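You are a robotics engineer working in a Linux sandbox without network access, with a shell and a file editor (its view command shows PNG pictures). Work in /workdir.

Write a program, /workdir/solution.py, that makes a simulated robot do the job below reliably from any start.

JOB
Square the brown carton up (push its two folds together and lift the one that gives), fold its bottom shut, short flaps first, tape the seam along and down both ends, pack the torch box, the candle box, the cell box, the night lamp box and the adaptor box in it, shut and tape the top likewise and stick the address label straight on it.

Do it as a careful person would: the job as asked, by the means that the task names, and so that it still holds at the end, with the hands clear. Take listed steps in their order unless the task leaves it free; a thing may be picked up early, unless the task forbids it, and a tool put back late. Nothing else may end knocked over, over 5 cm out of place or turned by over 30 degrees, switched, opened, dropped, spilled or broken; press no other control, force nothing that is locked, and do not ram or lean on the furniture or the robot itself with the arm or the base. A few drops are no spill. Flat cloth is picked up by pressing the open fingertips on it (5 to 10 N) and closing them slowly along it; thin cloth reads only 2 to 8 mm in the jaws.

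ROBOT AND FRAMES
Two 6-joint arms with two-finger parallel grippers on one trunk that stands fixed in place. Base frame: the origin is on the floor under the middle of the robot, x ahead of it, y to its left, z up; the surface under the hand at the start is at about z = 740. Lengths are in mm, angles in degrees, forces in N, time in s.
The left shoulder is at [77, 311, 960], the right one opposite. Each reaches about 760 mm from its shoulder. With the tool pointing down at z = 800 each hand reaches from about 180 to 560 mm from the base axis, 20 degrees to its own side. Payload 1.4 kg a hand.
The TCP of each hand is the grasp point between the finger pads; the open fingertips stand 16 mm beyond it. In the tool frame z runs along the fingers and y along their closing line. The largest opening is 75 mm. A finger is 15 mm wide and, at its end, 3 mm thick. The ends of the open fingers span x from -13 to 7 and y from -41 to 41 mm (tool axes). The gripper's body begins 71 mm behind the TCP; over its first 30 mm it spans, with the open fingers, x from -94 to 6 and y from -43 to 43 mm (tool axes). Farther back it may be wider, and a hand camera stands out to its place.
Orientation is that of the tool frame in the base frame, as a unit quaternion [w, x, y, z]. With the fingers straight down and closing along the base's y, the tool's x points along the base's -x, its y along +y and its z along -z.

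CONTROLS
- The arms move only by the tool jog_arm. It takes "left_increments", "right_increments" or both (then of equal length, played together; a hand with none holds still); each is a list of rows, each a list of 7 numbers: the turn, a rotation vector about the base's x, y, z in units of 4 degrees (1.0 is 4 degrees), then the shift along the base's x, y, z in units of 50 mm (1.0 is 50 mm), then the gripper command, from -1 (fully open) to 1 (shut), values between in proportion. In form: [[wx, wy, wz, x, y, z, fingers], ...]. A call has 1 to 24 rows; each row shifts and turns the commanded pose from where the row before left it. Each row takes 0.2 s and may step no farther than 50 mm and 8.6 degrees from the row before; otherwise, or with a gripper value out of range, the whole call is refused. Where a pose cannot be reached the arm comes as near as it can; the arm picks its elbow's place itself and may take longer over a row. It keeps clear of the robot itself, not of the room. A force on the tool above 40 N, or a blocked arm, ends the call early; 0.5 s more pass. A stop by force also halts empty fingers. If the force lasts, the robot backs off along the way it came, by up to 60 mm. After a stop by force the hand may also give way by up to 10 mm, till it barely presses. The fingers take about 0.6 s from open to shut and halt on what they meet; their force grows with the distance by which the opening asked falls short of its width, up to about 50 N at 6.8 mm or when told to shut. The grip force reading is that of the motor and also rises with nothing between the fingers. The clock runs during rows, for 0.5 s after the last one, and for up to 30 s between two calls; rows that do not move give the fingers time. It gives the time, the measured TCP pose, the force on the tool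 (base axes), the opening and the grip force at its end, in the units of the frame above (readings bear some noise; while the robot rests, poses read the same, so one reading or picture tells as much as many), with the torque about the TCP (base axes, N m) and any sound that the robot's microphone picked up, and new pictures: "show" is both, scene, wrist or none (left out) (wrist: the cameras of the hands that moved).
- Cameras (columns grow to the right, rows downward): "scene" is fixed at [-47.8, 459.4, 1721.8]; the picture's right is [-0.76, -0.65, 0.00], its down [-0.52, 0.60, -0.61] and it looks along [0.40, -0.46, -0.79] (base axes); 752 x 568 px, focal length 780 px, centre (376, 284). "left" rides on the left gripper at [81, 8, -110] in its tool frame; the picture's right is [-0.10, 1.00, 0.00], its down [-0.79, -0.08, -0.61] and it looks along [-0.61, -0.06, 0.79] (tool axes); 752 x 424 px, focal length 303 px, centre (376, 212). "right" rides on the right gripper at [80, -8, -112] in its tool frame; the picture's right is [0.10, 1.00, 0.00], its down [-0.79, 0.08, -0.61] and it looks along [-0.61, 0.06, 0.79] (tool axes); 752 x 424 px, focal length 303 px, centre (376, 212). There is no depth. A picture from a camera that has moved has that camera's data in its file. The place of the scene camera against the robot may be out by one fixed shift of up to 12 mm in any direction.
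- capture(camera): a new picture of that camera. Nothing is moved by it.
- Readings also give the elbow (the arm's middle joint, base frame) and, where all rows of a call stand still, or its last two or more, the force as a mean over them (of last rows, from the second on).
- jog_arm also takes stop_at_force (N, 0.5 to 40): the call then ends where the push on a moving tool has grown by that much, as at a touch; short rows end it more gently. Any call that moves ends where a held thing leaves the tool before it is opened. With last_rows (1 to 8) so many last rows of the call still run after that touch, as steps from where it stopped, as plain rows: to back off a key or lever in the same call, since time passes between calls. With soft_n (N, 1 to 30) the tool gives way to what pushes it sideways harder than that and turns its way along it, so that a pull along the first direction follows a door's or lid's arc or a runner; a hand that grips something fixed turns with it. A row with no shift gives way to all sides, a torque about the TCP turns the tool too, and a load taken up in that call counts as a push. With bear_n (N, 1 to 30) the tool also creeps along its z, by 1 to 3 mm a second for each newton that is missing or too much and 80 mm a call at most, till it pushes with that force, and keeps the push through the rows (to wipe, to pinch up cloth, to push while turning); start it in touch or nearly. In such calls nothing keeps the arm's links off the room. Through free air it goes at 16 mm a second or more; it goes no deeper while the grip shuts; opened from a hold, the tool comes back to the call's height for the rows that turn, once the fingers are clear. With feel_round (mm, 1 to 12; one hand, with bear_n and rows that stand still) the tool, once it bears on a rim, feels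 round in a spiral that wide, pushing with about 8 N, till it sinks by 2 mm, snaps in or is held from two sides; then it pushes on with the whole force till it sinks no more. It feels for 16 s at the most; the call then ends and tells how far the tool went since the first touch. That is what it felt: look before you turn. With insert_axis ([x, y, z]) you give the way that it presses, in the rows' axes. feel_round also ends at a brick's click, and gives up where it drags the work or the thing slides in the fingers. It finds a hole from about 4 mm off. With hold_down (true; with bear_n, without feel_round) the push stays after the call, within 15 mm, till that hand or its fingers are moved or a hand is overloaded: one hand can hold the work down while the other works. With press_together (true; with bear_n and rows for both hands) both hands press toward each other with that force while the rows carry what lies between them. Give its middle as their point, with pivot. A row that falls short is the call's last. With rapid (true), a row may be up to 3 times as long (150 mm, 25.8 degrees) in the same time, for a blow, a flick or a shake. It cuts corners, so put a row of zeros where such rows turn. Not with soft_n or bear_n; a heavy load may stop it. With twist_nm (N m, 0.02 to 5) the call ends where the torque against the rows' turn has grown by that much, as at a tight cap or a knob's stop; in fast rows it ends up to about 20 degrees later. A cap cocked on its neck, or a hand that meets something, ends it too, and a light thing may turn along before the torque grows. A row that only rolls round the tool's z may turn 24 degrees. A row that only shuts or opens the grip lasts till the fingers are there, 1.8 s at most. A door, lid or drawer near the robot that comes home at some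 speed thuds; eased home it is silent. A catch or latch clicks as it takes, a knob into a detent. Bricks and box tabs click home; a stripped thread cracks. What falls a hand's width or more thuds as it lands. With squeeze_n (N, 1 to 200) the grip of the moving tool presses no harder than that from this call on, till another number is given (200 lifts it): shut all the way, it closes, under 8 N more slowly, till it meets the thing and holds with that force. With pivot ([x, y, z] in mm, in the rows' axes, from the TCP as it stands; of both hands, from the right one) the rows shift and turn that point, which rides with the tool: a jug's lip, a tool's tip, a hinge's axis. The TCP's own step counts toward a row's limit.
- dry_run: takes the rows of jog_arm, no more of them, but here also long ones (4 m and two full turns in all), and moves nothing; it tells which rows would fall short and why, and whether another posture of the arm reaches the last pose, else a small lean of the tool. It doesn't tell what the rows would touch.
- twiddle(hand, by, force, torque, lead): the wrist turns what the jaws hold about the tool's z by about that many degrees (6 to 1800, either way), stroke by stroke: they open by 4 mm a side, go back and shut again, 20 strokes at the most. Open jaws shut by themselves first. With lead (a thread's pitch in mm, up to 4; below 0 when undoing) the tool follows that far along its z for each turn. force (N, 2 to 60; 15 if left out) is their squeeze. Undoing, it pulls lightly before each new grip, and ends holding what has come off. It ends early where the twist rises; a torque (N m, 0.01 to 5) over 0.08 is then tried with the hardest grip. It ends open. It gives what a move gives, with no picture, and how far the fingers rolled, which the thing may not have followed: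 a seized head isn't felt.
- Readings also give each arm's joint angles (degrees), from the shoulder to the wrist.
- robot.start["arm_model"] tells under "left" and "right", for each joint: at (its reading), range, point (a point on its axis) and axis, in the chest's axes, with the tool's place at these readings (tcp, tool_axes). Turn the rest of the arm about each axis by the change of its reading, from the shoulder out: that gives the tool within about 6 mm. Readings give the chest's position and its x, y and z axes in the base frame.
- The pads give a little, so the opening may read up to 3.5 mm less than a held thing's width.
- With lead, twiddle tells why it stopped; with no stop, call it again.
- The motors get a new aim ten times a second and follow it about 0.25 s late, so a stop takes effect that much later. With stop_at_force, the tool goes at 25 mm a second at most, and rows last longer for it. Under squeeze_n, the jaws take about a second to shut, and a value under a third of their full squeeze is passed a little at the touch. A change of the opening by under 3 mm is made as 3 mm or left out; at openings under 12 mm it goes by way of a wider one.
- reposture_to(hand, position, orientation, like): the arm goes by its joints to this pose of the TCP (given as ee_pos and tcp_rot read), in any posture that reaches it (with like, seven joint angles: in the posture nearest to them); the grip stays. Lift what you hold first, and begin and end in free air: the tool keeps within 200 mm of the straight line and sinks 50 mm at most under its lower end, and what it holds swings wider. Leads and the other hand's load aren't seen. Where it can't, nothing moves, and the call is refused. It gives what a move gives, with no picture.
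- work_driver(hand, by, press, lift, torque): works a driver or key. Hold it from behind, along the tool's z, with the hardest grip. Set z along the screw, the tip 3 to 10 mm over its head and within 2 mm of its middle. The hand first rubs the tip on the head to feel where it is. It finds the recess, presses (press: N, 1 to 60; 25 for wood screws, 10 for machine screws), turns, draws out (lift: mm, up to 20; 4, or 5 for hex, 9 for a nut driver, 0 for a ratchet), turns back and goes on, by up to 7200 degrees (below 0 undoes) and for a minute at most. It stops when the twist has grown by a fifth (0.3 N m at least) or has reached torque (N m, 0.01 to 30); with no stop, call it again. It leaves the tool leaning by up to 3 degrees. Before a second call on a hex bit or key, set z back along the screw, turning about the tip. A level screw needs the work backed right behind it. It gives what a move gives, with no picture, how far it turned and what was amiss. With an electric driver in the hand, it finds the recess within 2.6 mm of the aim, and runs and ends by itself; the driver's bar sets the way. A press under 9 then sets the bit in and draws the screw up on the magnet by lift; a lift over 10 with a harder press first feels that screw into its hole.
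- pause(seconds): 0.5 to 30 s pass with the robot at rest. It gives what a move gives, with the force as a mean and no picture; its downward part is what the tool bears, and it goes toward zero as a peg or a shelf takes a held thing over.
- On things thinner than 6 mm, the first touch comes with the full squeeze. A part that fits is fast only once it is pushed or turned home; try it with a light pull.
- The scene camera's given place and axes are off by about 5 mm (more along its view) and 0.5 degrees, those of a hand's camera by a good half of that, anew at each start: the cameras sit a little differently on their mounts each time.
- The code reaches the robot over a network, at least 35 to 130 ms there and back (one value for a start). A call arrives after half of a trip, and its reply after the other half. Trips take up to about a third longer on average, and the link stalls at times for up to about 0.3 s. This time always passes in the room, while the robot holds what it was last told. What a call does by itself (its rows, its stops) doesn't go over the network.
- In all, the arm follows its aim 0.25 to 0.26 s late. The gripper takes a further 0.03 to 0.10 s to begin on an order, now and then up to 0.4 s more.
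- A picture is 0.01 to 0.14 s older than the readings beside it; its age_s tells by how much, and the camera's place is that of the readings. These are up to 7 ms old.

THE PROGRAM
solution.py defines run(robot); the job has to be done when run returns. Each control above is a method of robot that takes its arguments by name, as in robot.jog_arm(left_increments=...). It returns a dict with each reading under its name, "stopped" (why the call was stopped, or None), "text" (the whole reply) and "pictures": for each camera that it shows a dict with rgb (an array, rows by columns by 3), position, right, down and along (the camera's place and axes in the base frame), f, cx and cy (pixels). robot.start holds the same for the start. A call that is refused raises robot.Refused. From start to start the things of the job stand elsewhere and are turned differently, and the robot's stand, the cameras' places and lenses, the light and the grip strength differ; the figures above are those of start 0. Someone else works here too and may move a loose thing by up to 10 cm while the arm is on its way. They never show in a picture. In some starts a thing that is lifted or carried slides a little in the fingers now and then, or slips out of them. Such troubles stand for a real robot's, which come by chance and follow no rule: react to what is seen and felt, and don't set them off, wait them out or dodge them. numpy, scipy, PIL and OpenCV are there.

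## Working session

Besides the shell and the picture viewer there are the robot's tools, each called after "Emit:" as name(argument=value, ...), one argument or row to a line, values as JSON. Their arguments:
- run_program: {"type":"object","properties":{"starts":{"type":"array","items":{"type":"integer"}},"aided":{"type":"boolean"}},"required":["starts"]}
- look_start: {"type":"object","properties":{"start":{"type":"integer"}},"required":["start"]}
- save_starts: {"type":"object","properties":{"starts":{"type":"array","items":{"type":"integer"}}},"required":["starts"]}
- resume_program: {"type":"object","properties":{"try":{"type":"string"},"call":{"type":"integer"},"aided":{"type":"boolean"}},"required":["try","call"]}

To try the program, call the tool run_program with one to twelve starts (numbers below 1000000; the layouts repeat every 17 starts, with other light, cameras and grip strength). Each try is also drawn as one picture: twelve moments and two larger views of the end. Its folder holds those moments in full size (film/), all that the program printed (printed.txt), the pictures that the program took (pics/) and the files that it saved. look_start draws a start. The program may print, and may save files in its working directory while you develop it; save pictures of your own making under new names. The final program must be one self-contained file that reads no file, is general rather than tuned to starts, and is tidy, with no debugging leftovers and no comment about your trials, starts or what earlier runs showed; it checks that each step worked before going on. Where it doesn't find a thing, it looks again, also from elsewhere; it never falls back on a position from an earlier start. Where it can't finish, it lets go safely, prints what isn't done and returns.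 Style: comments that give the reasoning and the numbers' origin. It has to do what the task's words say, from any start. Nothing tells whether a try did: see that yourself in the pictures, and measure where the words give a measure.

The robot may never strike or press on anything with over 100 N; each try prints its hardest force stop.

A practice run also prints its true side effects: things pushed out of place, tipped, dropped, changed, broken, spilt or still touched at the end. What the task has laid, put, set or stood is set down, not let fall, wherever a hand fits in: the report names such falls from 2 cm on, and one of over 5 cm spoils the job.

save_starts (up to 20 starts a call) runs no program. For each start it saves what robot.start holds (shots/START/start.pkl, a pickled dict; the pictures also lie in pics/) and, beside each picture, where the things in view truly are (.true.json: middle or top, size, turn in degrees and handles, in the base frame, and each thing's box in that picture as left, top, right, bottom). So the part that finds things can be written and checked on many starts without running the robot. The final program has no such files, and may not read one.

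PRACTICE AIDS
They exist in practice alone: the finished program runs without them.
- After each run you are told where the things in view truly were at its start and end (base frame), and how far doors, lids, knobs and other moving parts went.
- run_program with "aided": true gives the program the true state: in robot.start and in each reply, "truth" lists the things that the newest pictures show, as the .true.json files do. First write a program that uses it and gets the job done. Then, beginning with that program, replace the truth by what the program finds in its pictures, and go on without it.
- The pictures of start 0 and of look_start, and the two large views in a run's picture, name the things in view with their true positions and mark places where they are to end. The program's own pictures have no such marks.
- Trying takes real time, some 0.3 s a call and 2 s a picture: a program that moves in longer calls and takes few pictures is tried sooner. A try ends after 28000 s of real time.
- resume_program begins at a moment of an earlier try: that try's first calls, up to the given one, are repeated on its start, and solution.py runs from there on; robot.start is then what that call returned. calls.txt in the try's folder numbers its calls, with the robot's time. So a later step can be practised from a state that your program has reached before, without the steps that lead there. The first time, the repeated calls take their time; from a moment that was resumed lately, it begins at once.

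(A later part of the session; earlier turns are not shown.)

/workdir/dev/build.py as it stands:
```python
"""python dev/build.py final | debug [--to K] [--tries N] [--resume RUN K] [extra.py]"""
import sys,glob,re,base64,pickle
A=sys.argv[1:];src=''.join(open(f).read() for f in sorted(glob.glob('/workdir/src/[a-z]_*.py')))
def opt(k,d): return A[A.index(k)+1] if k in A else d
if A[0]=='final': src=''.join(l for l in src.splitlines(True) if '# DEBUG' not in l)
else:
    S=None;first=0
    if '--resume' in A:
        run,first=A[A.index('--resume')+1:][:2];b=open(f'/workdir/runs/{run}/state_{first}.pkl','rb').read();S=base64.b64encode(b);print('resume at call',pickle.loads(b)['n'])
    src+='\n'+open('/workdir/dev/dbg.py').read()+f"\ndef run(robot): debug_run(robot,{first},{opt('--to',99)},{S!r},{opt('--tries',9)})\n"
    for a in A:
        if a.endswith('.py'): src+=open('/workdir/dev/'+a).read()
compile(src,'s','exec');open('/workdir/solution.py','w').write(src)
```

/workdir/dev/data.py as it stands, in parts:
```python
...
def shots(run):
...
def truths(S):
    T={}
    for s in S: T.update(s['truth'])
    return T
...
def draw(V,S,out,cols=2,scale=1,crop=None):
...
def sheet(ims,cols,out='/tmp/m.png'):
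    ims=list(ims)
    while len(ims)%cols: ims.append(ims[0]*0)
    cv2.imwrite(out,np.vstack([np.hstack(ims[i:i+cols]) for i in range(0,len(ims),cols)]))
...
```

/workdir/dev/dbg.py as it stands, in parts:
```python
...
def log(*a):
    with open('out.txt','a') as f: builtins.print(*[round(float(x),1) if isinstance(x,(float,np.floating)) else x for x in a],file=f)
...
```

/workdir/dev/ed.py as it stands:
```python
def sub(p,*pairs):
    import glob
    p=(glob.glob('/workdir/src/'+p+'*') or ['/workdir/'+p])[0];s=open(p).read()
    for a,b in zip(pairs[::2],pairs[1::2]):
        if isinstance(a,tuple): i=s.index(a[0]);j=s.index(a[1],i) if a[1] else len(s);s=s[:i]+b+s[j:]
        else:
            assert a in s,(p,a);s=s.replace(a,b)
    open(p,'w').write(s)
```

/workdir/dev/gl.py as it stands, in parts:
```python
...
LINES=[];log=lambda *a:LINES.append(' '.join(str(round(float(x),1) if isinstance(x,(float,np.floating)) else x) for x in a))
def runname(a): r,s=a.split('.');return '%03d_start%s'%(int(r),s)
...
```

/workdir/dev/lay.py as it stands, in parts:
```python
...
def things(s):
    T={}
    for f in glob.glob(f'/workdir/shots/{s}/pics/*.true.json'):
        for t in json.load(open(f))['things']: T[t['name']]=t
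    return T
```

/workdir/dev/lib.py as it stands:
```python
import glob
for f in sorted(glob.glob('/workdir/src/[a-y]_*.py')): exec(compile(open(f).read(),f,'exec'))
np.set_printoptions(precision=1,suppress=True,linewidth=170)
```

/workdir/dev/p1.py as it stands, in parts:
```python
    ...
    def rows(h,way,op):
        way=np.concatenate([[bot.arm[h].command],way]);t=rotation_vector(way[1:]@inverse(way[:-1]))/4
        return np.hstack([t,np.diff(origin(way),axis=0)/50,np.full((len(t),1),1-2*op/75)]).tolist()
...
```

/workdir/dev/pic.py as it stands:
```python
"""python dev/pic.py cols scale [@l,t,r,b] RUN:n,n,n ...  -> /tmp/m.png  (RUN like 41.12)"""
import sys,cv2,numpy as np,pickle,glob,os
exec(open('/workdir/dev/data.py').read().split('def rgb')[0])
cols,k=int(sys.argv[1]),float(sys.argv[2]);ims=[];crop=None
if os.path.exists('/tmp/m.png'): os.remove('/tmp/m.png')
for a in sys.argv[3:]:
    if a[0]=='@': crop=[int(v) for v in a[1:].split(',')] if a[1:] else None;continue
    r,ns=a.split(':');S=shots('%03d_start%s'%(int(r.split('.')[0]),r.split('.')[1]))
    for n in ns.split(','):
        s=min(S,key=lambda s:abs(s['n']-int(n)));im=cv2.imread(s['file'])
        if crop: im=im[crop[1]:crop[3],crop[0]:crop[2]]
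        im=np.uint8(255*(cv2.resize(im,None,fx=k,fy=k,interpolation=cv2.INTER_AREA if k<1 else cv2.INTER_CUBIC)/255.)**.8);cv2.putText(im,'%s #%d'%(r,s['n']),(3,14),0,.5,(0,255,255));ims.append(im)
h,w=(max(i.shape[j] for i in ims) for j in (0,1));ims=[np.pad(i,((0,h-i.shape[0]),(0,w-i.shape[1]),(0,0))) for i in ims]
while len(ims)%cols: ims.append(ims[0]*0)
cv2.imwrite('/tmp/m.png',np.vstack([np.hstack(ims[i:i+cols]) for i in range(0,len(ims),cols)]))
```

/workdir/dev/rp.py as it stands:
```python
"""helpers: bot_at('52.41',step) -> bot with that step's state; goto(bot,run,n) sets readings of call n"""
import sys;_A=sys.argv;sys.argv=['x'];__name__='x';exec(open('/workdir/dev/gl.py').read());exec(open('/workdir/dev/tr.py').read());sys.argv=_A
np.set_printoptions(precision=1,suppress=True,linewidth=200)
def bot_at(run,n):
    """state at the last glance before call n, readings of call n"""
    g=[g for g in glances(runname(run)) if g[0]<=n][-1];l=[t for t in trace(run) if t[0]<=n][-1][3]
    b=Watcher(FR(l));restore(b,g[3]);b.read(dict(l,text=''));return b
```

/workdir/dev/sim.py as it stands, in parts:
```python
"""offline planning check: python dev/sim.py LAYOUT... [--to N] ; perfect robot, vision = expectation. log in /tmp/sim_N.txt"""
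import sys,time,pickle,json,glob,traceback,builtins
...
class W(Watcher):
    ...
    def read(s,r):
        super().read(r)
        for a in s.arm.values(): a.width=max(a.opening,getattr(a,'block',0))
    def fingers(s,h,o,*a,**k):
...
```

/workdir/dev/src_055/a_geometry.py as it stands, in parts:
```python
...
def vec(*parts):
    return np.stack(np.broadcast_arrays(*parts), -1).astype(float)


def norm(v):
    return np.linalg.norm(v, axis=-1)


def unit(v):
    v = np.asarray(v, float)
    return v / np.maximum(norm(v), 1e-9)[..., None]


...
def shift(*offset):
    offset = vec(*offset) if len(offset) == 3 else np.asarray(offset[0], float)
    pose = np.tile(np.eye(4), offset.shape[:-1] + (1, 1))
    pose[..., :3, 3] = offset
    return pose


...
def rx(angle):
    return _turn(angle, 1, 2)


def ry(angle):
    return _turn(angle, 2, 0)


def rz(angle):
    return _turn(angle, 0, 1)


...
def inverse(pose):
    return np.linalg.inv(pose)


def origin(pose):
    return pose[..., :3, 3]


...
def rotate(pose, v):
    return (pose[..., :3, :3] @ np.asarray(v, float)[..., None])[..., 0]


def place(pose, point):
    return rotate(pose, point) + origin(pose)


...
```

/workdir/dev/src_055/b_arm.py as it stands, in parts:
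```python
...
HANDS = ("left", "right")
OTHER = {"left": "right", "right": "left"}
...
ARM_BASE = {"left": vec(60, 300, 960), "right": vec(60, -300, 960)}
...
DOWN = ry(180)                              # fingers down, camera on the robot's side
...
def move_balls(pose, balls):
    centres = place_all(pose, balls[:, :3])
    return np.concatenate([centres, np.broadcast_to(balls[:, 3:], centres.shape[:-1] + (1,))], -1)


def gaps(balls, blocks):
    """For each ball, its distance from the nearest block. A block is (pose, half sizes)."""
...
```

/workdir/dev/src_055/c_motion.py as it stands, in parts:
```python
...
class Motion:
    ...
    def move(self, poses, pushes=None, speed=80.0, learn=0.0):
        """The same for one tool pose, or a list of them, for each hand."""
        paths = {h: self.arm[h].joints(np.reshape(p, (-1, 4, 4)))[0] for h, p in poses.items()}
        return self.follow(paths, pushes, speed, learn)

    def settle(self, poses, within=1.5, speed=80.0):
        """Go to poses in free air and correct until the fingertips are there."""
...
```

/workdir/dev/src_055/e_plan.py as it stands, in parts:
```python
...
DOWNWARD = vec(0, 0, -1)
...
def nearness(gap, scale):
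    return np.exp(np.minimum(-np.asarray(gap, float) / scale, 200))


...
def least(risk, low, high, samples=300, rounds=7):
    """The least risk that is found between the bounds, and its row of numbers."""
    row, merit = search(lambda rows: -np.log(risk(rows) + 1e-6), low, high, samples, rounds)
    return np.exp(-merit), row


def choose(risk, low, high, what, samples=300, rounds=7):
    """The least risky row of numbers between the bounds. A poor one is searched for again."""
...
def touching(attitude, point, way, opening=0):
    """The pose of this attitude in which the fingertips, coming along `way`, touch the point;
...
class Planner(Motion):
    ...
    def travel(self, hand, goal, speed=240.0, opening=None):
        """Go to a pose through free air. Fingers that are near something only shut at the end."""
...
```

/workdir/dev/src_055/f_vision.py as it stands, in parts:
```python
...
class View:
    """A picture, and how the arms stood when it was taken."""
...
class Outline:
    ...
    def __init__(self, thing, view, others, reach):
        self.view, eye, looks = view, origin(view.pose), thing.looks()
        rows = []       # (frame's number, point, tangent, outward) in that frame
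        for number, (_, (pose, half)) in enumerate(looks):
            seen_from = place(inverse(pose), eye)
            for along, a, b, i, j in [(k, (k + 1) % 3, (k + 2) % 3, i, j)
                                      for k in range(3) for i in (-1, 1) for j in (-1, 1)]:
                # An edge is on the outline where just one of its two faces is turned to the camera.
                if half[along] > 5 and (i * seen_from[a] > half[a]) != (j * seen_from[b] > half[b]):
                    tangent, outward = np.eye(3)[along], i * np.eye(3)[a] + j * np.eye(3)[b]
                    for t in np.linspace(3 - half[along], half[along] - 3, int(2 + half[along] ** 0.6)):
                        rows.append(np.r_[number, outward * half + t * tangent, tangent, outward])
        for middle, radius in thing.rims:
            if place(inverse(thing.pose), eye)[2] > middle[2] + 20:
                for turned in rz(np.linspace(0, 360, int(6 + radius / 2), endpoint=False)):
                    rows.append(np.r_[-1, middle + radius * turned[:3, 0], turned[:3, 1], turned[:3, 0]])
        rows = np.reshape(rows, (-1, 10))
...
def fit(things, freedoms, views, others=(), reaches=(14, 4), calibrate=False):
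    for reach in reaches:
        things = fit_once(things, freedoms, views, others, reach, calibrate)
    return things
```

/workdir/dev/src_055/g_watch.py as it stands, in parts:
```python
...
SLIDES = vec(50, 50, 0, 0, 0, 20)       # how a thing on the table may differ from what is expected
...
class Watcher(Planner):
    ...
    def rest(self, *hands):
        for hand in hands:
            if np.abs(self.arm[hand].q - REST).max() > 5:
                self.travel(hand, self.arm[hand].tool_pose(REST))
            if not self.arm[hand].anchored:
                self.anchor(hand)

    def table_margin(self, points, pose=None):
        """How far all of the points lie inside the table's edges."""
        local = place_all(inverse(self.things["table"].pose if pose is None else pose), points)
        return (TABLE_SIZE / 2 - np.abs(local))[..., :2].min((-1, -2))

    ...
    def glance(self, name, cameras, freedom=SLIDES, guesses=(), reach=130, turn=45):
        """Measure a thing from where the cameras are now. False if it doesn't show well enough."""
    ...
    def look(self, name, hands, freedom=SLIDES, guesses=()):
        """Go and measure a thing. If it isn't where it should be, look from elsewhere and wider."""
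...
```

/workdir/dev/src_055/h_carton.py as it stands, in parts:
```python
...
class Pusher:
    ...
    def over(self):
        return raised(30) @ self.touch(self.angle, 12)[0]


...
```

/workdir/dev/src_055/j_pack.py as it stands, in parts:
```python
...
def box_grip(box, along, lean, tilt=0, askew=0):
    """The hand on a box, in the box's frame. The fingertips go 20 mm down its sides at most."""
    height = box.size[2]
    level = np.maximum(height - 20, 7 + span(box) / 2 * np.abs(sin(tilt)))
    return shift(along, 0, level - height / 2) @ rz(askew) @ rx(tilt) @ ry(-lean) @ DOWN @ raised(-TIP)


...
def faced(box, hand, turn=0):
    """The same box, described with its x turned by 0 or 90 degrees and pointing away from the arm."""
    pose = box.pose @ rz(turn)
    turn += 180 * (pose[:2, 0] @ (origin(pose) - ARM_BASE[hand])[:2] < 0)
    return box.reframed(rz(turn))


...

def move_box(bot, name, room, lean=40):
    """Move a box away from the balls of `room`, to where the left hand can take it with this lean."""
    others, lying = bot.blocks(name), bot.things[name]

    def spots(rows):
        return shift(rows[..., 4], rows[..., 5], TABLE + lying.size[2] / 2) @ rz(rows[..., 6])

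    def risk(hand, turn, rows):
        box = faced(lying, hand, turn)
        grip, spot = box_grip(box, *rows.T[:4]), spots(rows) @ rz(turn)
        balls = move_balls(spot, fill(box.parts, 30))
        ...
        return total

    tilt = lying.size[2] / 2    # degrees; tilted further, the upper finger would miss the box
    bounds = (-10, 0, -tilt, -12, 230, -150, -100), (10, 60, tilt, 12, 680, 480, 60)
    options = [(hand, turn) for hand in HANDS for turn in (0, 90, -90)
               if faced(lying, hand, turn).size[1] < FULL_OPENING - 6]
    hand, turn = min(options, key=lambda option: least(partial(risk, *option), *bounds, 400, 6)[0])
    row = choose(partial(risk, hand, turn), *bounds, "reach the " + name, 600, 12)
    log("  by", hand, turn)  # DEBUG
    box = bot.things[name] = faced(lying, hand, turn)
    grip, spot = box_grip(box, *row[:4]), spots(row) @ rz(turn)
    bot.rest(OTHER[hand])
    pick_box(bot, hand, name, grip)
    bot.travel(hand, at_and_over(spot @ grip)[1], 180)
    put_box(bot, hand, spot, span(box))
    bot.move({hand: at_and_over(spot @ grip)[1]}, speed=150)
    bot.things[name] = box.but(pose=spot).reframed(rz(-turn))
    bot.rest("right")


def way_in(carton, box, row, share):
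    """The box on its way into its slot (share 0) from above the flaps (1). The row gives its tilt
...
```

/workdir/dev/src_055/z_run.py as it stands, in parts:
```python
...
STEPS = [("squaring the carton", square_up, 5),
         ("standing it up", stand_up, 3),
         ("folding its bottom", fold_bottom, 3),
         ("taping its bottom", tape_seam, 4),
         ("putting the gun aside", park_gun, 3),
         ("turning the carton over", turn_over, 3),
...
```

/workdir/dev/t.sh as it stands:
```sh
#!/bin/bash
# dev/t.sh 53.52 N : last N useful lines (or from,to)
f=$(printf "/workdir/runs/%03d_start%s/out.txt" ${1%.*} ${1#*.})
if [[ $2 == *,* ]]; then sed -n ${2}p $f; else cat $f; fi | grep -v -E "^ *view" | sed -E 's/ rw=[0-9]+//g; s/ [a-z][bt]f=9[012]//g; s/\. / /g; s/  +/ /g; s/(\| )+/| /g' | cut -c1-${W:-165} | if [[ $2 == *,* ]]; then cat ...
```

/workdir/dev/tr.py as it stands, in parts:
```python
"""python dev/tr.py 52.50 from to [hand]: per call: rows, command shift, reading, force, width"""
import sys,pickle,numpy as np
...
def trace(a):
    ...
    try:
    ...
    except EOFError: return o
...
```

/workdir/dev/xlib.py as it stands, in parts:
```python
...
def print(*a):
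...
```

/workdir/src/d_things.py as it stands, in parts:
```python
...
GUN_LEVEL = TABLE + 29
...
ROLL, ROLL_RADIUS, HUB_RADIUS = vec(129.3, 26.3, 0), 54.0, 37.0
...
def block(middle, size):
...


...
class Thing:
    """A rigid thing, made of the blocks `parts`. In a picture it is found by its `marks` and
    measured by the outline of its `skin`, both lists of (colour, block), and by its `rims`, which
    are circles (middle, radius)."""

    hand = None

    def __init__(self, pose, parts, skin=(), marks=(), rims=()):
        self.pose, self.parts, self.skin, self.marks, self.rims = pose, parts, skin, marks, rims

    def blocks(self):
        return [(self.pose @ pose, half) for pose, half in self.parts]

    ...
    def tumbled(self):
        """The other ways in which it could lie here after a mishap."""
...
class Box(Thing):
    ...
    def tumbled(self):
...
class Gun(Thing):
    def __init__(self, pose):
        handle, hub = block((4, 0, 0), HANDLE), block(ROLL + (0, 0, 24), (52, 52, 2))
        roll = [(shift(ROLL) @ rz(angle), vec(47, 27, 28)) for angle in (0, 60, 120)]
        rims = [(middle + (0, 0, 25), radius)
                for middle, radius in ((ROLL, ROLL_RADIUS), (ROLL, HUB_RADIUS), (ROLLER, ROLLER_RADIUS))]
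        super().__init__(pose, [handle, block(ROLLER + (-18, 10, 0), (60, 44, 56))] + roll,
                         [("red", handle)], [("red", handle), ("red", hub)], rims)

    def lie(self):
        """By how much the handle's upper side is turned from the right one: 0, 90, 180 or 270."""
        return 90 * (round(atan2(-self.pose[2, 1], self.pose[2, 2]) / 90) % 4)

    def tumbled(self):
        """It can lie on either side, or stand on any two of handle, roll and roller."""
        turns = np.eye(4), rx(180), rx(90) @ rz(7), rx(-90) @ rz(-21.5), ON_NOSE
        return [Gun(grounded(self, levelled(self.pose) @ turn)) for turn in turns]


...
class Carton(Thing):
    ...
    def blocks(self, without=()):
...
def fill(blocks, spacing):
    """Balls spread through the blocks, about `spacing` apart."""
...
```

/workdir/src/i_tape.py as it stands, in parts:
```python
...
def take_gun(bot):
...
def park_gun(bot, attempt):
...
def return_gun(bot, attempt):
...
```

```bash
cd /workdir && export OMP_NUM_THREADS=1 OPENBLAS_NUM_THREADS=1 && python - <<'E'
s=open('dev/sim.py').read()
s=s.replace("for a in s.arm.values(): a.width=max(a.opening,getattr(a,'block',0))","for a in s.arm.values(): a.block=getattr(a,'block',0)*(a.opening<=0);a.width=max(a.opening,a.block)")
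open('dev/sim.py','w').write(s)
E
(python dev/sim.py 1,16 --from 2 --over 12) 2>&1 | cut -c1-200; grep -h "gun" /tmp/sim_1.txt /tmp/sim_16.txt | cut -c1-160
```

```text
1 ok sim 868s calls 474 pics 173 cpu 96s 
     fold the flaps  risk 2.06 (palm:2 | | | | | | risk0.05:0 | | | | risk2:2)
16 ok sim 815s calls 442 pics 162 cpu 108s 
     fold the flaps  risk 1.91 (palm:1 | | | | | | risk0.05:0 | | | | palm:6 risk2:2) 
     turn the carton over  risk 1.55 (| | | | | joint:4 finger:-1 |) 
     !! IK tip_over 395 left [ 20.1  65.5  25.8  49.   34.4 -20.5] -7.5 
     reach the adaptor box  risk 3.33 (risk150:-81 | risk4:1 | palm:-2 | | | |) 
     fold the flaps  risk 1.55 (palm:3 | | | | | | risk0.05:0 | | | |)
  plan move the gun [  30.3    0.9   -0.7  283.2 -307.6  106.7] risk 0.16
== 4 putting the gun aside t=388 cpu=22
  plan lay the gun down [ 274.6 -225.3  -63.9] risk 0.03
== 13 putting the gun aside t=772 cpu=89
  plan lay the gun down [ 267.3 -471.2   41.5] risk 0.02
== 14 putting the gun back t=786 cpu=91
  plan move the gun [  30.3    0.9   -0.7  319.8 -495.1  103.1] risk 0.11
  plan move the gun [  41.7   22.3   -0.9  420.2 -362.9  -93.6] risk 0.02
== 4 putting the gun aside t=278 cpu=17
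  plan lay the gun down [ 416.2 -362.4  -93.4] risk 0.01
== 13 putting the gun aside t=718 cpu=101
  plan lay the gun down [ 400.  -438.3   74.8] risk 0.01
== 14 putting the gun back t=731 cpu=103
  plan move the gun [  40.7   20.4   -0.7  365.1 -630.4   84.3] risk 0.00
```

Emit:
resume_program(
  try="055_start31",
  call=89,
  aided=true,
)

```text
start 31: the program ran to its end; ended at 180 s after 37 calls; force stops 0; side effects: none; picture: runs/056_start31/film.png
truly, at the start (base frame, mm): brown carton middle [402.0, -146.0, 742.0], turned -76.0 degrees; torch box middle [368.0, 253.0, 759.0], turned -65.0 degrees; brown carton inside top [359.0, -157.0, 818.0], turned -76.0 degrees; candle box middle [340.0, 99.0, 755.0], turned -108.0 degrees; cell box middle [467.0, 59.0, 752.0], turned 74.0 degrees; night lamp box middle [583.0, 125.0, 760.0], turned -64.0 degrees; adaptor box middle [621.0, -159.0, 760.0], turned 144.0 degrees; address label middle [704.0, -354.0, 815.0], turned -98.0 degrees; brown carton back bottom flap middle [352.0, -313.0, 751.0], turned to 0.0 degrees (shut 90.0, open 0.0); brown carton front bottom flap middle [316.0, -168.0, 742.0], turned to 0.0 degrees (shut 90.0, open 0.0); brown carton left bottom flap middle [311.0, -133.0, 748.0], turned to 0.0 degrees (shut 90.0, open 0.0); leaking battery middle [425.0, 380.0, 771.0], turned -90.0 degrees; brown carton right bottom flap middle [364.0, -346.0, 744.0], turned to -0.0 degrees (shut 90.0, open 0.0); brown carton back wall middle [438.0, -292.0, 751.0], turned to 178.0 degrees (shut 90.0, open 0.0); brown carton left wall middle [393.0, -112.0, 748.0], turned to 2.0 degrees (shut 90.0, open 0.0); lantern hood middle [505.0, 530.0, 874.0], turned -90.0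 degrees
truly, at the end (base frame, mm): brown carton middle [402.0, -146.0, 742.0], turned -76.0 degrees; torch box middle [368.0, 253.0, 759.0], turned -65.0 degrees; brown carton inside top [359.0, -157.0, 818.0], turned -76.0 degrees; candle box middle [340.0, 99.0, 755.0], turned -108.0 degrees; cell box middle [467.0, 59.0, 752.0], turned 74.0 degrees; night lamp box middle [583.0, 125.0, 760.0], turned -64.0 degrees; adaptor box middle [621.0, -159.0, 760.0], turned 144.0 degrees; address label middle [704.0, -354.0, 815.0], turned -98.0 degrees; lantern hood middle [505.0, 530.0, 874.0], turned -90.0 degrees; leaking battery middle [425.0, 380.0, 771.0], turned -90.0 degrees; brown carton back bottom flap middle [352.0, -313.0, 751.0], turned to 0.0 degrees (shut 90.0, open 0.0); brown carton right bottom flap middle [364.0, -346.0, 744.0], turned to -0.0 degrees (shut 90.0, open 0.0); brown carton back wall middle [438.0, -292.0, 751.0], turned to 178.0 degrees (shut 90.0, open 0.0); lantern globe middle [505.0, 530.0, 834.0], turned -90.0 degrees; brown carton right wall middle [447.0, -326.0, 744.0], turned to 2.0 degrees (shut 90.0, open 0.0); reflector middle [505.0, 530.0, 820.0], turned -90.0 degrees
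truly, parts that move: brown carton back bottom flap turns from 90 (shut) to 0 (open) degrees: 0 at the start, 0 to 0 on the way, 0 at the end; brown carton front bottom flap turns from 90 (shut) to 0 (open) degrees: 0 at the start, 0 to 0 on the way, 0 at the end; brown carton left bottom flap turns from 90 (shut) to 0 (open) degrees: 0 at the start, 0 to 0 on the way, 0 at the end; brown carton right bottom flap turns from 90 (shut) to 0 (open) degrees: -0 at the start, -0 to -0 on the way, -0 at the end; brown carton back wall turns from 90 (shut) to 0 (open) degrees: 178 at the start, 178 to 178 on the way, 178 at the end; brown carton left wall turns from 90 (shut) to 0 (open) degrees: 2 at the start, 2 to 2 on the way, 2 at the end; brown carton right wall turns from 90 (shut) to 0 (open) degrees: 2 at the start, 2 to 2 on the way, 2 at the end; brown carton back top flap turns from 90 (shut) to 0 (open) degrees: 0 at the start, 0 to 0 on the way, 0 at the end
```

```bash
cd /workdir; W=200 dev/t.sh 56.31 24; python dev/pic.py 2 1 56.31:$(grep -o "^shot [0-9]*" runs/056_start31/out.txt | awk '{printf "%d,",$2-1}' | sed 's/,$//')
```

```text
== 20 x call 89 t=132 cpu=0
 see #92 gun 0.67 [ 554 -628 913.] 96.1 err [-3 -8 8.] -0.2 tilt 90
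 see #95 gun 0.95 [ 555 -618 910.] 95.5 err [-1 -4 1.] -0.8 tilt 90
lie 90
 plan move the gun [ 25 -0.2 0.7 492.9 -640 44.6] risk 0.11
 see #98 gun 0.91 [ 554 -619 910.] 95.6 err [-2 -4 1.] -0.7 tilt 90
[[0.71, 0.7, 0.0, 492.91], [0.7, -0.71, -0.0, -640.0], [0.0, 0.0, -1.0, 768.0], [0.0, 0.0, 0.0, 1.0]]
shot 115 {'name': 'red tape gun', 'centre': [553.0, -578.0, 767.0], 'size': [307.0, 125.0, 58.0], 'yaw': 57.0, 'tilt': 176, 'foot_top_z': [727.0, 808.0], 'handles': [[488.0, -647.0, 761.0]]}
shot 118 {'name': 'red tape gun', 'centre': [553.0, -578.0, 767.0], 'size': [307.0, 125.0, 58.0], 'yaw': 57.0, 'tilt': 176, 'foot_top_z': [727.0, 808.0], 'handles': [[488.0, -647.0, 761.0]]}
shot 121 {'name': 'red tape gun', 'centre': [553.0, -578.0, 767.0], 'size': [307.0, 125.0, 58.0], 'yaw': 57.0, 'tilt': 176, 'foot_top_z': [727.0, 808.0], 'handles': [[488.0, -647.0, 761.0]]}
shot 124 {'name': 'red tape gun', 'centre': [553.0, -578.0, 767.0], 'size': [307.0, 125.0, 58.0], 'yaw': 57.0, 'tilt': 176, 'foot_top_z': [727.0, 808.0], 'handles': [[488.0, -647.0, 761.0]]}
== end call 124 t=177 cpu=6
 #126 [402, -146, 742] yaw -76.0 tilt 0
END all done
```

View /tmp/m.png

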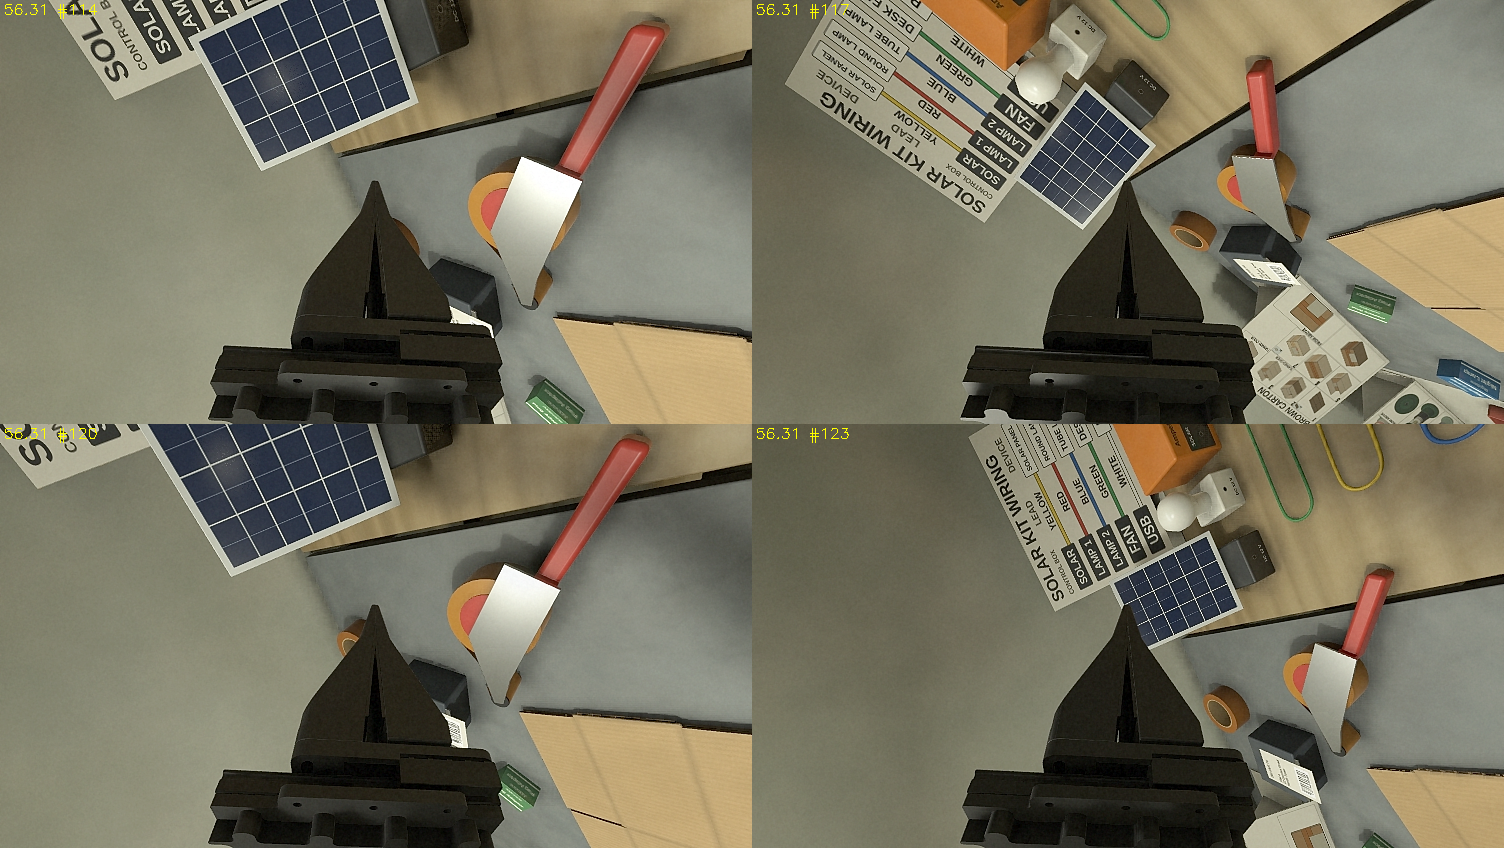

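```bash
cd /workdir && export OMP_NUM_THREADS=1 OPENBLAS_NUM_THREADS=1 && cat > /tmp/b.py <<'E'
exec(open('/workdir/dev/rp.py').read())
S={s['n']:s for s in shots('056_start31')}
for n,px in ((114,[(521,157),(582,181),(537,301),(522,303),(494,231)]),(120,[(505,140),(560,164),(507,278),(494,279),(469,206)]),(123,[(562,219),(605,233),(593,324),(583,326),(554,273)])):
    b=bot_at('56.31',n);s=S[n];v=View(b.cameras['right'],dict(s['pic'],rgb=rgb(s)),b.arm)
    G=inverse(b.robot.G)@shift(488,-647,761)@rz(57.3)@rx(180)@ry(3.7)
    g,=fit([Gun(G)],[vec(10,10,0,0,0,3)],[v],[],(10,4));print(place(G,(93.3,17.5,0)),origin(g.pose-G),g.proof);G=g.pose
    eye=place(inverse(G),origin(v.pose))
    for p in px:
        r=rotate(inverse(G)@v.pose,vec(*((np.array(p)-v.centre)/v.focal),1));print((eye+r*(-29-eye[2])/r[2])[:2].round(),end=' ')
    print()
E
python /tmp/b.py
```

```text
[ 557.4 -574.5  767. ] [ 2.2 -2.5  0. ] 0.7368421052631579
[54. 39.] [ 51. -17.] [213. -44.] [232. -32.] [153.  34.] 
[ 557.4 -574.5  767. ] [ 1.3 -1.2  0. ] 0.7368421052631579
[51. 39.] [ 49. -14.] [219. -40.] [234. -28.] [147.  43.] 
[ 557.4 -574.5  767. ] [-0.4 -6.8  0. ] 0.8596491228070176
[57. 41.] [ 50. -17.] [214. -46.] [231. -36.] [161.  29.] 
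```

```bash
cd /workdir && export OMP_NUM_THREADS=1 OPENBLAS_NUM_THREADS=1 && python - <<'E'
exec(open('/workdir/dev/ed.py').read())
sub('d_','''                         [("red", handle)], [("red", handle), ("red", hub)], rims)
''','''                         [("red", handle)], [("red", handle), ("red", hub)], rims)
        if self.lie():      # the rims may not show then, and the steel plate hides what is behind it
            plate = [block((102, 11, -28), (106, 58, 2)), (shift(178, -12, -28) @ rz(-25), vec(55, 24, 1))]
            self.skin += [("orange", (shift(ROLL) @ rz(angle), vec(53, 14, 24))) for angle in range(0, 180, 30)]
            self.skin += [(None, part) for part in plate]
            self.marks = [("red", handle)] + [("orange", part) for part in roll]
''','turns = np.eye(4), rx(180), rx(90)','turns = np.eye(4), rx(180) @ ry(4), rx(90)',
'''measured by the outline of its `skin`, both lists of (colour, block), and by its `rims`, which
    are circles (middle, radius)."""''','''measured by the outline of its `skin`, both lists of (colour, block), and by its `rims`, which
    are circles (middle, radius). A block of no colour only hides others."""''')
sub('f_','for number, (_, (pose, half)) in enumerate(looks):','for number, (colour, (pose, half)) in enumerate(looks):','if half[along] > 5 and (i','if colour and half[along] > 5 and (i')
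E
cat > dev/g55.py <<'E'
exec(open('/workdir/dev/rp.py').read())
ims=[];rng=np.random.default_rng(1)
for run,ns in [(a.split(':')[0],map(int,a.split(':')[1].split(','))) for a in sys.argv[1:]]:
  S={s['n']:s for s in shots(runname(run))}
  for n in ns:
    b=bot_at(run,n);ss=[S[n-1],S[n]];b.robot.T=truths([s for k,s in S.items() if k<=n]);b.robot.n=n;V=[]
    for a in b.arm.values(): a.held=None
    def view(c):
        s=[s for s in ss if s['camera']==c][0];V.append(View(b.cameras[c],dict(s['pic'],rgb=rgb(s)),b.arm));return V[-1]
    b.view=view;t=b.robot.T['red tape gun'];o=[]
    for trial in range(3):
        V.clear();b.things['gun']=g=Gun(shift(*(vec(*t['handles'][0][:2])+rng.uniform(-70,70,2)),GUN_LEVEL)@rz(t['yaw']+rng.uniform(-50,50)))
        got=[];_j=judge;judge=lambda b,n,t:got.append(t);t0=time.time();fr=SLIDES+np.pad(vec(0,0,2,3,3),(0,1))
        ok=b.glance('gun',['right','scene'],fr,g.tumbled(),190,90);judge=_j;r=got[-1]
        o.append(f"{'ok' if ok else '--'} {r.proof:.2f} lie {r.lie()} err {norm(origin(b.robot.G@r.pose)-t['handles'][0]):.0f} d {r.doubt[:2].max():.1f} |")
    print(run,n,*o,'%.1fs'%(time.time()-t0))
    fit([r],[fr],V,b.blocks('gun','table'),(4,));draw(V[:1],ss[:1],'/tmp/g.png',1,1.3,(400,300));ims.append(cv2.imread('/tmp/g.png'))
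sheet(ims,4)
E
python dev/g55.py 55.31:80,83,86,89,95,98,101,104 56.31:115,118,121,124
```

```text
55.31 80 ok 0.98 lie 90 err 1 d 1.3 | ok 0.98 lie 90 err 1 d 1.3 | ok 0.98 lie 90 err 1 d 1.3 | 0.8s
55.31 83 ok 0.95 lie 90 err 2 d 2.2 | ok 0.95 lie 90 err 2 d 2.2 | ok 0.74 lie 180 err 230 d 2.7 | 1.4s
55.31 86 ok 0.98 lie 90 err 2 d 1.3 | ok 0.98 lie 90 err 2 d 1.3 | ok 0.98 lie 90 err 2 d 1.3 | 0.8s
55.31 89 ok 0.97 lie 90 err 2 d 2.2 | ok 0.97 lie 90 err 2 d 2.2 | ok 0.97 lie 90 err 2 d 2.2 | 1.4s
55.31 95 -- 0.67 lie 90 err 16 d 2.1 | -- 0.66 lie 90 err 16 d 2.1 | -- 0.66 lie 90 err 16 d 2.1 | 2.4s
55.31 98 ok 0.97 lie 90 err 4 d 1.2 | ok 0.96 lie 90 err 4 d 1.2 | ok 0.97 lie 90 err 4 d 1.2 | 0.8s
55.31 101 ok 0.95 lie 90 err 5 d 1.9 | ok 0.94 lie 90 err 4 d 1.9 | ok 0.95 lie 90 err 5 d 1.9 | 0.8s
55.31 104 -- 0.53 lie 180 err 193 d 2.1 | -- 0.60 lie 90 err 5 d 1.4 | -- 0.52 lie 180 err 193 d 2.1 | 2.4s
56.31 115 ok 0.91 lie 180 err 3 d 1.4 | ok 0.91 lie 180 err 3 d 1.4 | ok 0.91 lie 180 err 4 d 1.4 | 0.5s
56.31 118 ok 0.93 lie 180 err 3 d 2.4 | ok 0.93 lie 180 err 3 d 2.4 | ok 0.94 lie 180 err 3 d 2.4 | 0.4s
56.31 121 ok 0.82 lie 180 err 3 d 1.3 | ok 0.85 lie 180 err 3 d 1.3 | ok 0.82 lie 180 err 3 d 1.3 | 0.8s
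56.31 124 ok 0.87 lie 180 err 3 d 2.5 | ok 0.91 lie 180 err 5 d 2.4 | ok 0.93 lie 180 err 5 d 2.4 | 0.4s
```

View /tmp/m.png

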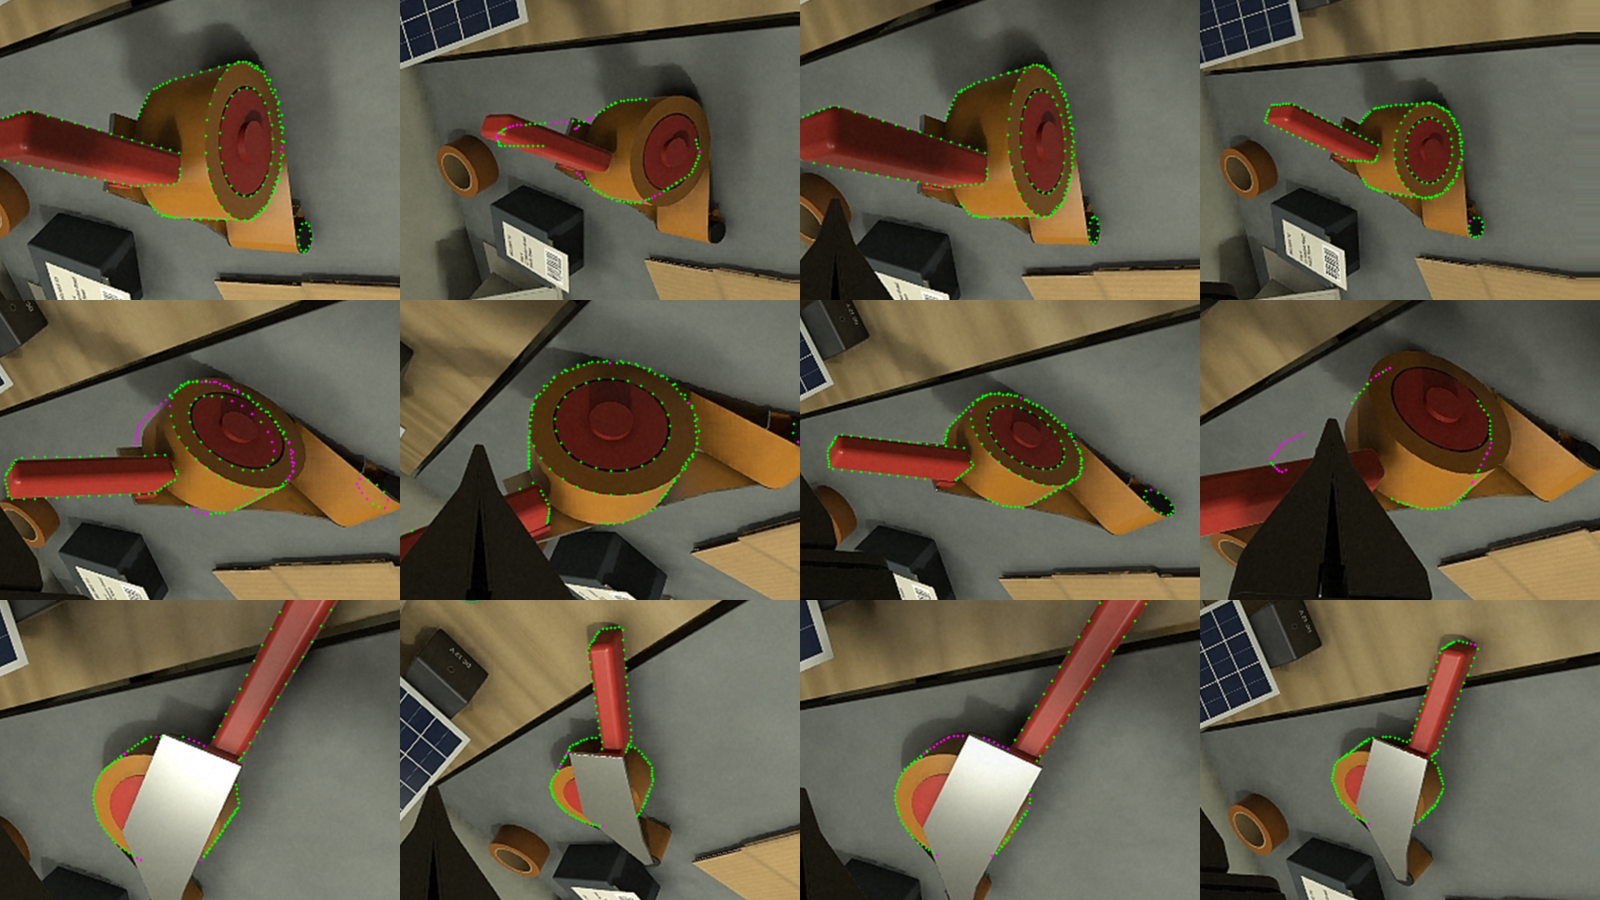

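```bash
cd /workdir && export OMP_NUM_THREADS=1 OPENBLAS_NUM_THREADS=1 && python - <<'E'
exec(open('/workdir/dev/ed.py').read())
sub('j_','''def move_box(bot, name, room, lean=40):
    """Move a box away from the balls of `room`, to where the left hand can take it with this lean."""
''','''def drag_box(bot, name):
    """Draw a box that the fingers can't get round into the open, with their tips on its top.
    A row is how far it goes in x and y, and the hand's turn and lean."""
    box, others = bot.things[name], bot.blocks(name)

    def way(row):
        return vec(row[..., 0], row[..., 1], 0)

    def touch(row, share, height=0):
        # Pressed behind its middle, it does not roll over.
        point = origin(box.pose) + (0, 0, box.size[2] / 2 + height) + share * way(row) - 6 * unit(way(row))
        return touching(rz(row[..., 2]) @ ry(-row[..., 3]) @ DOWN, point, DOWNWARD, 10)

    def risk(hand, rows):
        now, halfway, end = (gaps(move_balls(shift(share * way(rows)), fill(box.blocks(), 30)), others).min(-1)
                             for share in (0, 0.4, 1))
        goal = origin(box.pose) + way(rows)
        total = nearness(end, 25) + 0.3 * nearness(halfway - np.minimum(now, 10), 5) + 0.1 * norm(goal - ARM_BASE[hand]) / 100
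        total = total + nearness(bot.table_margin(goal[:, None]) - 20, 10) + 0.05 * (rows[:, 3] / 20) ** 2
        return total + sum(bot.risk({hand: touch(rows, share)[0]}, 10, others, alone=True) for share in (0, 1))

    bounds = (-70, -70, -120, -10), (70, 70, 120, 55)
    hand = min(HANDS, key=lambda hand: least(partial(risk, hand), *bounds)[0])
    row = choose(partial(risk, hand), *bounds, "drag the " + name)
    bot.rest(OTHER[hand])
    bot.travel(hand, touch(row, 0, 30)[0], opening=10)
    bot.settle({hand: touch(row, 0, 8)[0]}, 2.5)
    for share, force in ((0, 5), (0.5, 5), (1, 5), (1, 1)):
        pose, spot = touch(row, share)
        bot.move({hand: pose}, {hand: (force * (DOWNWARD + 0.5 * np.sign(share) * unit(way(row))), spot)}, 50)
    bot.move({hand: touch(row, 1, 40)[0]}, speed=150)
    box.pose = shift(way(row)) @ box.pose
    bot.look(name, [hand])


def plan_box_move(bot, name, room, lean):
    """The hand, the turn of the box's axes, the grip and the spot for `move_box`."""
''',('''    log("  by", hand, turn)''','''    bot.rest(OTHER[hand])
    pick_box'''),'''    log("  by", hand, turn)  # DEBUG
    return hand, turn, box_grip(faced(lying, hand, turn), *row[:4]), spots(row) @ rz(turn)


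def move_box(bot, name, room, lean=40):
    """Move a box away from the balls of `room`, to where the left hand can take it with this lean."""
    try:
        hand, turn, grip, spot = plan_box_move(bot, name, room, lean)
    except Trouble:
        drag_box(bot, name)
        hand, turn, grip, spot = plan_box_move(bot, name, room, lean)
    box = bot.things[name] = faced(bot.things[name], hand, turn)
''')
E
cat > dev/x55.py <<'E'

def experiment(bot,attempt):
    take_gun(bot);park_gun(bot,0);return_gun(bot,0)
    for n in ('torch box','cell box','night lamp box'):
        bot.look(n,['left']);drag_box(bot,n)
STEPS[:]=[('x',experiment,2)]*22
E
python dev/build.py debug --resume 056_start31 21 x55.py;  cat > /tmp/b.py <<'E'
exec(open('/workdir/dev/rp.py').read())
b=bot_at('54.67',606)
class Stop(Exception): pass
def stop(*a,**k): raise Stop
b.rest=stop
try: move_box(b,'night lamp box',fill(b.things['carton'].blocks(),110),34)
except Stop: pass
print('\n'.join(LINES))
E
python /tmp/b.py
```

```text
resume at call 124
  plan reach the night lamp box [-10.   11.   20.   -2.4 414.8 -47.7 -34.2] risk 29.29
  plan drag the night lamp box [ 70.  -52.9  -4.4  29.5] risk 1.01
```

Emit:
resume_program(
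  try="056_start31",
  call=124,
  aided=true,
)

```text
start 31: the program ran to its end; ended at 195 s after 12 calls; force stops 0; side effects: none; picture: runs/057_start31/film.png
truly, at the start (base frame, mm): brown carton middle [402.0, -146.0, 742.0], turned -76.0 degrees; torch box middle [368.0, 253.0, 759.0], turned -65.0 degrees; brown carton inside top [359.0, -157.0, 818.0], turned -76.0 degrees; candle box middle [340.0, 99.0, 755.0], turned -108.0 degrees; cell box middle [467.0, 59.0, 752.0], turned 74.0 degrees; night lamp box middle [583.0, 125.0, 760.0], turned -64.0 degrees; adaptor box middle [621.0, -159.0, 760.0], turned 144.0 degrees; address label middle [704.0, -354.0, 815.0], turned -98.0 degrees; brown carton back bottom flap middle [352.0, -313.0, 751.0], turned to 0.0 degrees (shut 90.0, open 0.0); brown carton front bottom flap middle [316.0, -168.0, 742.0], turned to 0.0 degrees (shut 90.0, open 0.0); brown carton left bottom flap middle [311.0, -133.0, 748.0], turned to 0.0 degrees (shut 90.0, open 0.0); leaking battery middle [425.0, 380.0, 771.0], turned -90.0 degrees; brown carton right bottom flap middle [364.0, -346.0, 744.0], turned to -0.0 degrees (shut 90.0, open 0.0); brown carton back wall middle [438.0, -292.0, 751.0], turned to 178.0 degrees (shut 90.0, open 0.0); brown carton left wall middle [393.0, -112.0, 748.0], turned to 2.0 degrees (shut 90.0, open 0.0); lantern hood middle [505.0, 530.0, 874.0], turned -90.0 degrees
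truly, at the end (base frame, mm): brown carton middle [402.0, -146.0, 742.0], turned -76.0 degrees; torch box middle [368.0, 253.0, 759.0], turned -65.0 degrees; brown carton inside top [359.0, -157.0, 818.0], turned -76.0 degrees; candle box middle [340.0, 99.0, 755.0], turned -108.0 degrees; cell box middle [467.0, 59.0, 752.0], turned 74.0 degrees; night lamp box middle [583.0, 125.0, 760.0], turned -64.0 degrees; adaptor box middle [621.0, -159.0, 760.0], turned 144.0 degrees; address label middle [704.0, -354.0, 815.0], turned -98.0 degrees; lantern hood middle [505.0, 530.0, 874.0], turned -90.0 degrees; leaking battery middle [425.0, 380.0, 771.0], turned -90.0 degrees; brown carton back bottom flap middle [352.0, -313.0, 751.0], turned to 0.0 degrees (shut 90.0, open 0.0); brown carton right bottom flap middle [364.0, -346.0, 744.0], turned to -0.0 degrees (shut 90.0, open 0.0); lantern globe middle [505.0, 530.0, 834.0], turned -90.0 degrees; brown carton back wall middle [438.0, -292.0, 751.0], turned to 178.0 degrees (shut 90.0, open 0.0); brown carton right wall middle [447.0, -326.0, 744.0], turned to 2.0 degrees (shut 90.0, open 0.0); reflector middle [505.0, 530.0, 820.0], turned -90.0 degrees
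truly, parts that move: brown carton back bottom flap turns from 90 (shut) to 0 (open) degrees: 0 at the start, 0 to 0 on the way, 0 at the end; brown carton front bottom flap turns from 90 (shut) to 0 (open) degrees: 0 at the start, 0 to 0 on the way, 0 at the end; brown carton left bottom flap turns from 90 (shut) to 0 (open) degrees: 0 at the start, 0 to 0 on the way, 0 at the end; brown carton right bottom flap turns from 90 (shut) to 0 (open) degrees: -0 at the start, -0 to -0 on the way, -0 at the end; brown carton back wall turns from 90 (shut) to 0 (open) degrees: 178 at the start, 178 to 178 on the way, 178 at the end; brown carton left wall turns from 90 (shut) to 0 (open) degrees: 2 at the start, 2 to 2 on the way, 2 at the end; brown carton right wall turns from 90 (shut) to 0 (open) degrees: 2 at the start, 2 to 2 on the way, 2 at the end; brown carton right top flap turns from 90 (shut) to 0 (open) degrees: -0 at the start, -0 to -0 on the way, -0 at the end
```

```bash
cd /workdir && W=200 dev/t.sh 57.31 24
```

```text
== 21 x call 124 t=177 cpu=0
 see #127 gun 0.75 [ 490 -646 768.] 56.3 err [-1 -4 1.] -1.0 tilt 176
 plan move the gun [ 14.6 2.3 -0.3 501.9 -460.1 -44.3] risk 696.41
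 why | joint:-17 | joint:-20 | joint:-1 refusal2:2 | joint:-3 refusal2:-0 parking_risk30:1
!! TROUBLE no room to move the gun
 #128 [402, -146, 742] yaw -76.0 tilt 0
 see #132 gun 0.77 [ 489 -648 768.] 56.1 err [-2 -6 1.] -1.2 tilt 176
 plan move the gun [ 16.9 2.4 -0.9 322.1 -437.2 -64.9] risk 716.61
 why | joint:-17 | joint:-20 | joint:-0 refusal3:4 refusal2:3 | joint:-1 refusal2:2 parking_risk30:30 parking_risk10:8
!! TROUBLE no room to move the gun
 #133 [402, -146, 742] yaw -76.0 tilt 0
 #136 [402, -146, 742] yaw -76.0 tilt 0
END 21 x: no room to move the gun
```

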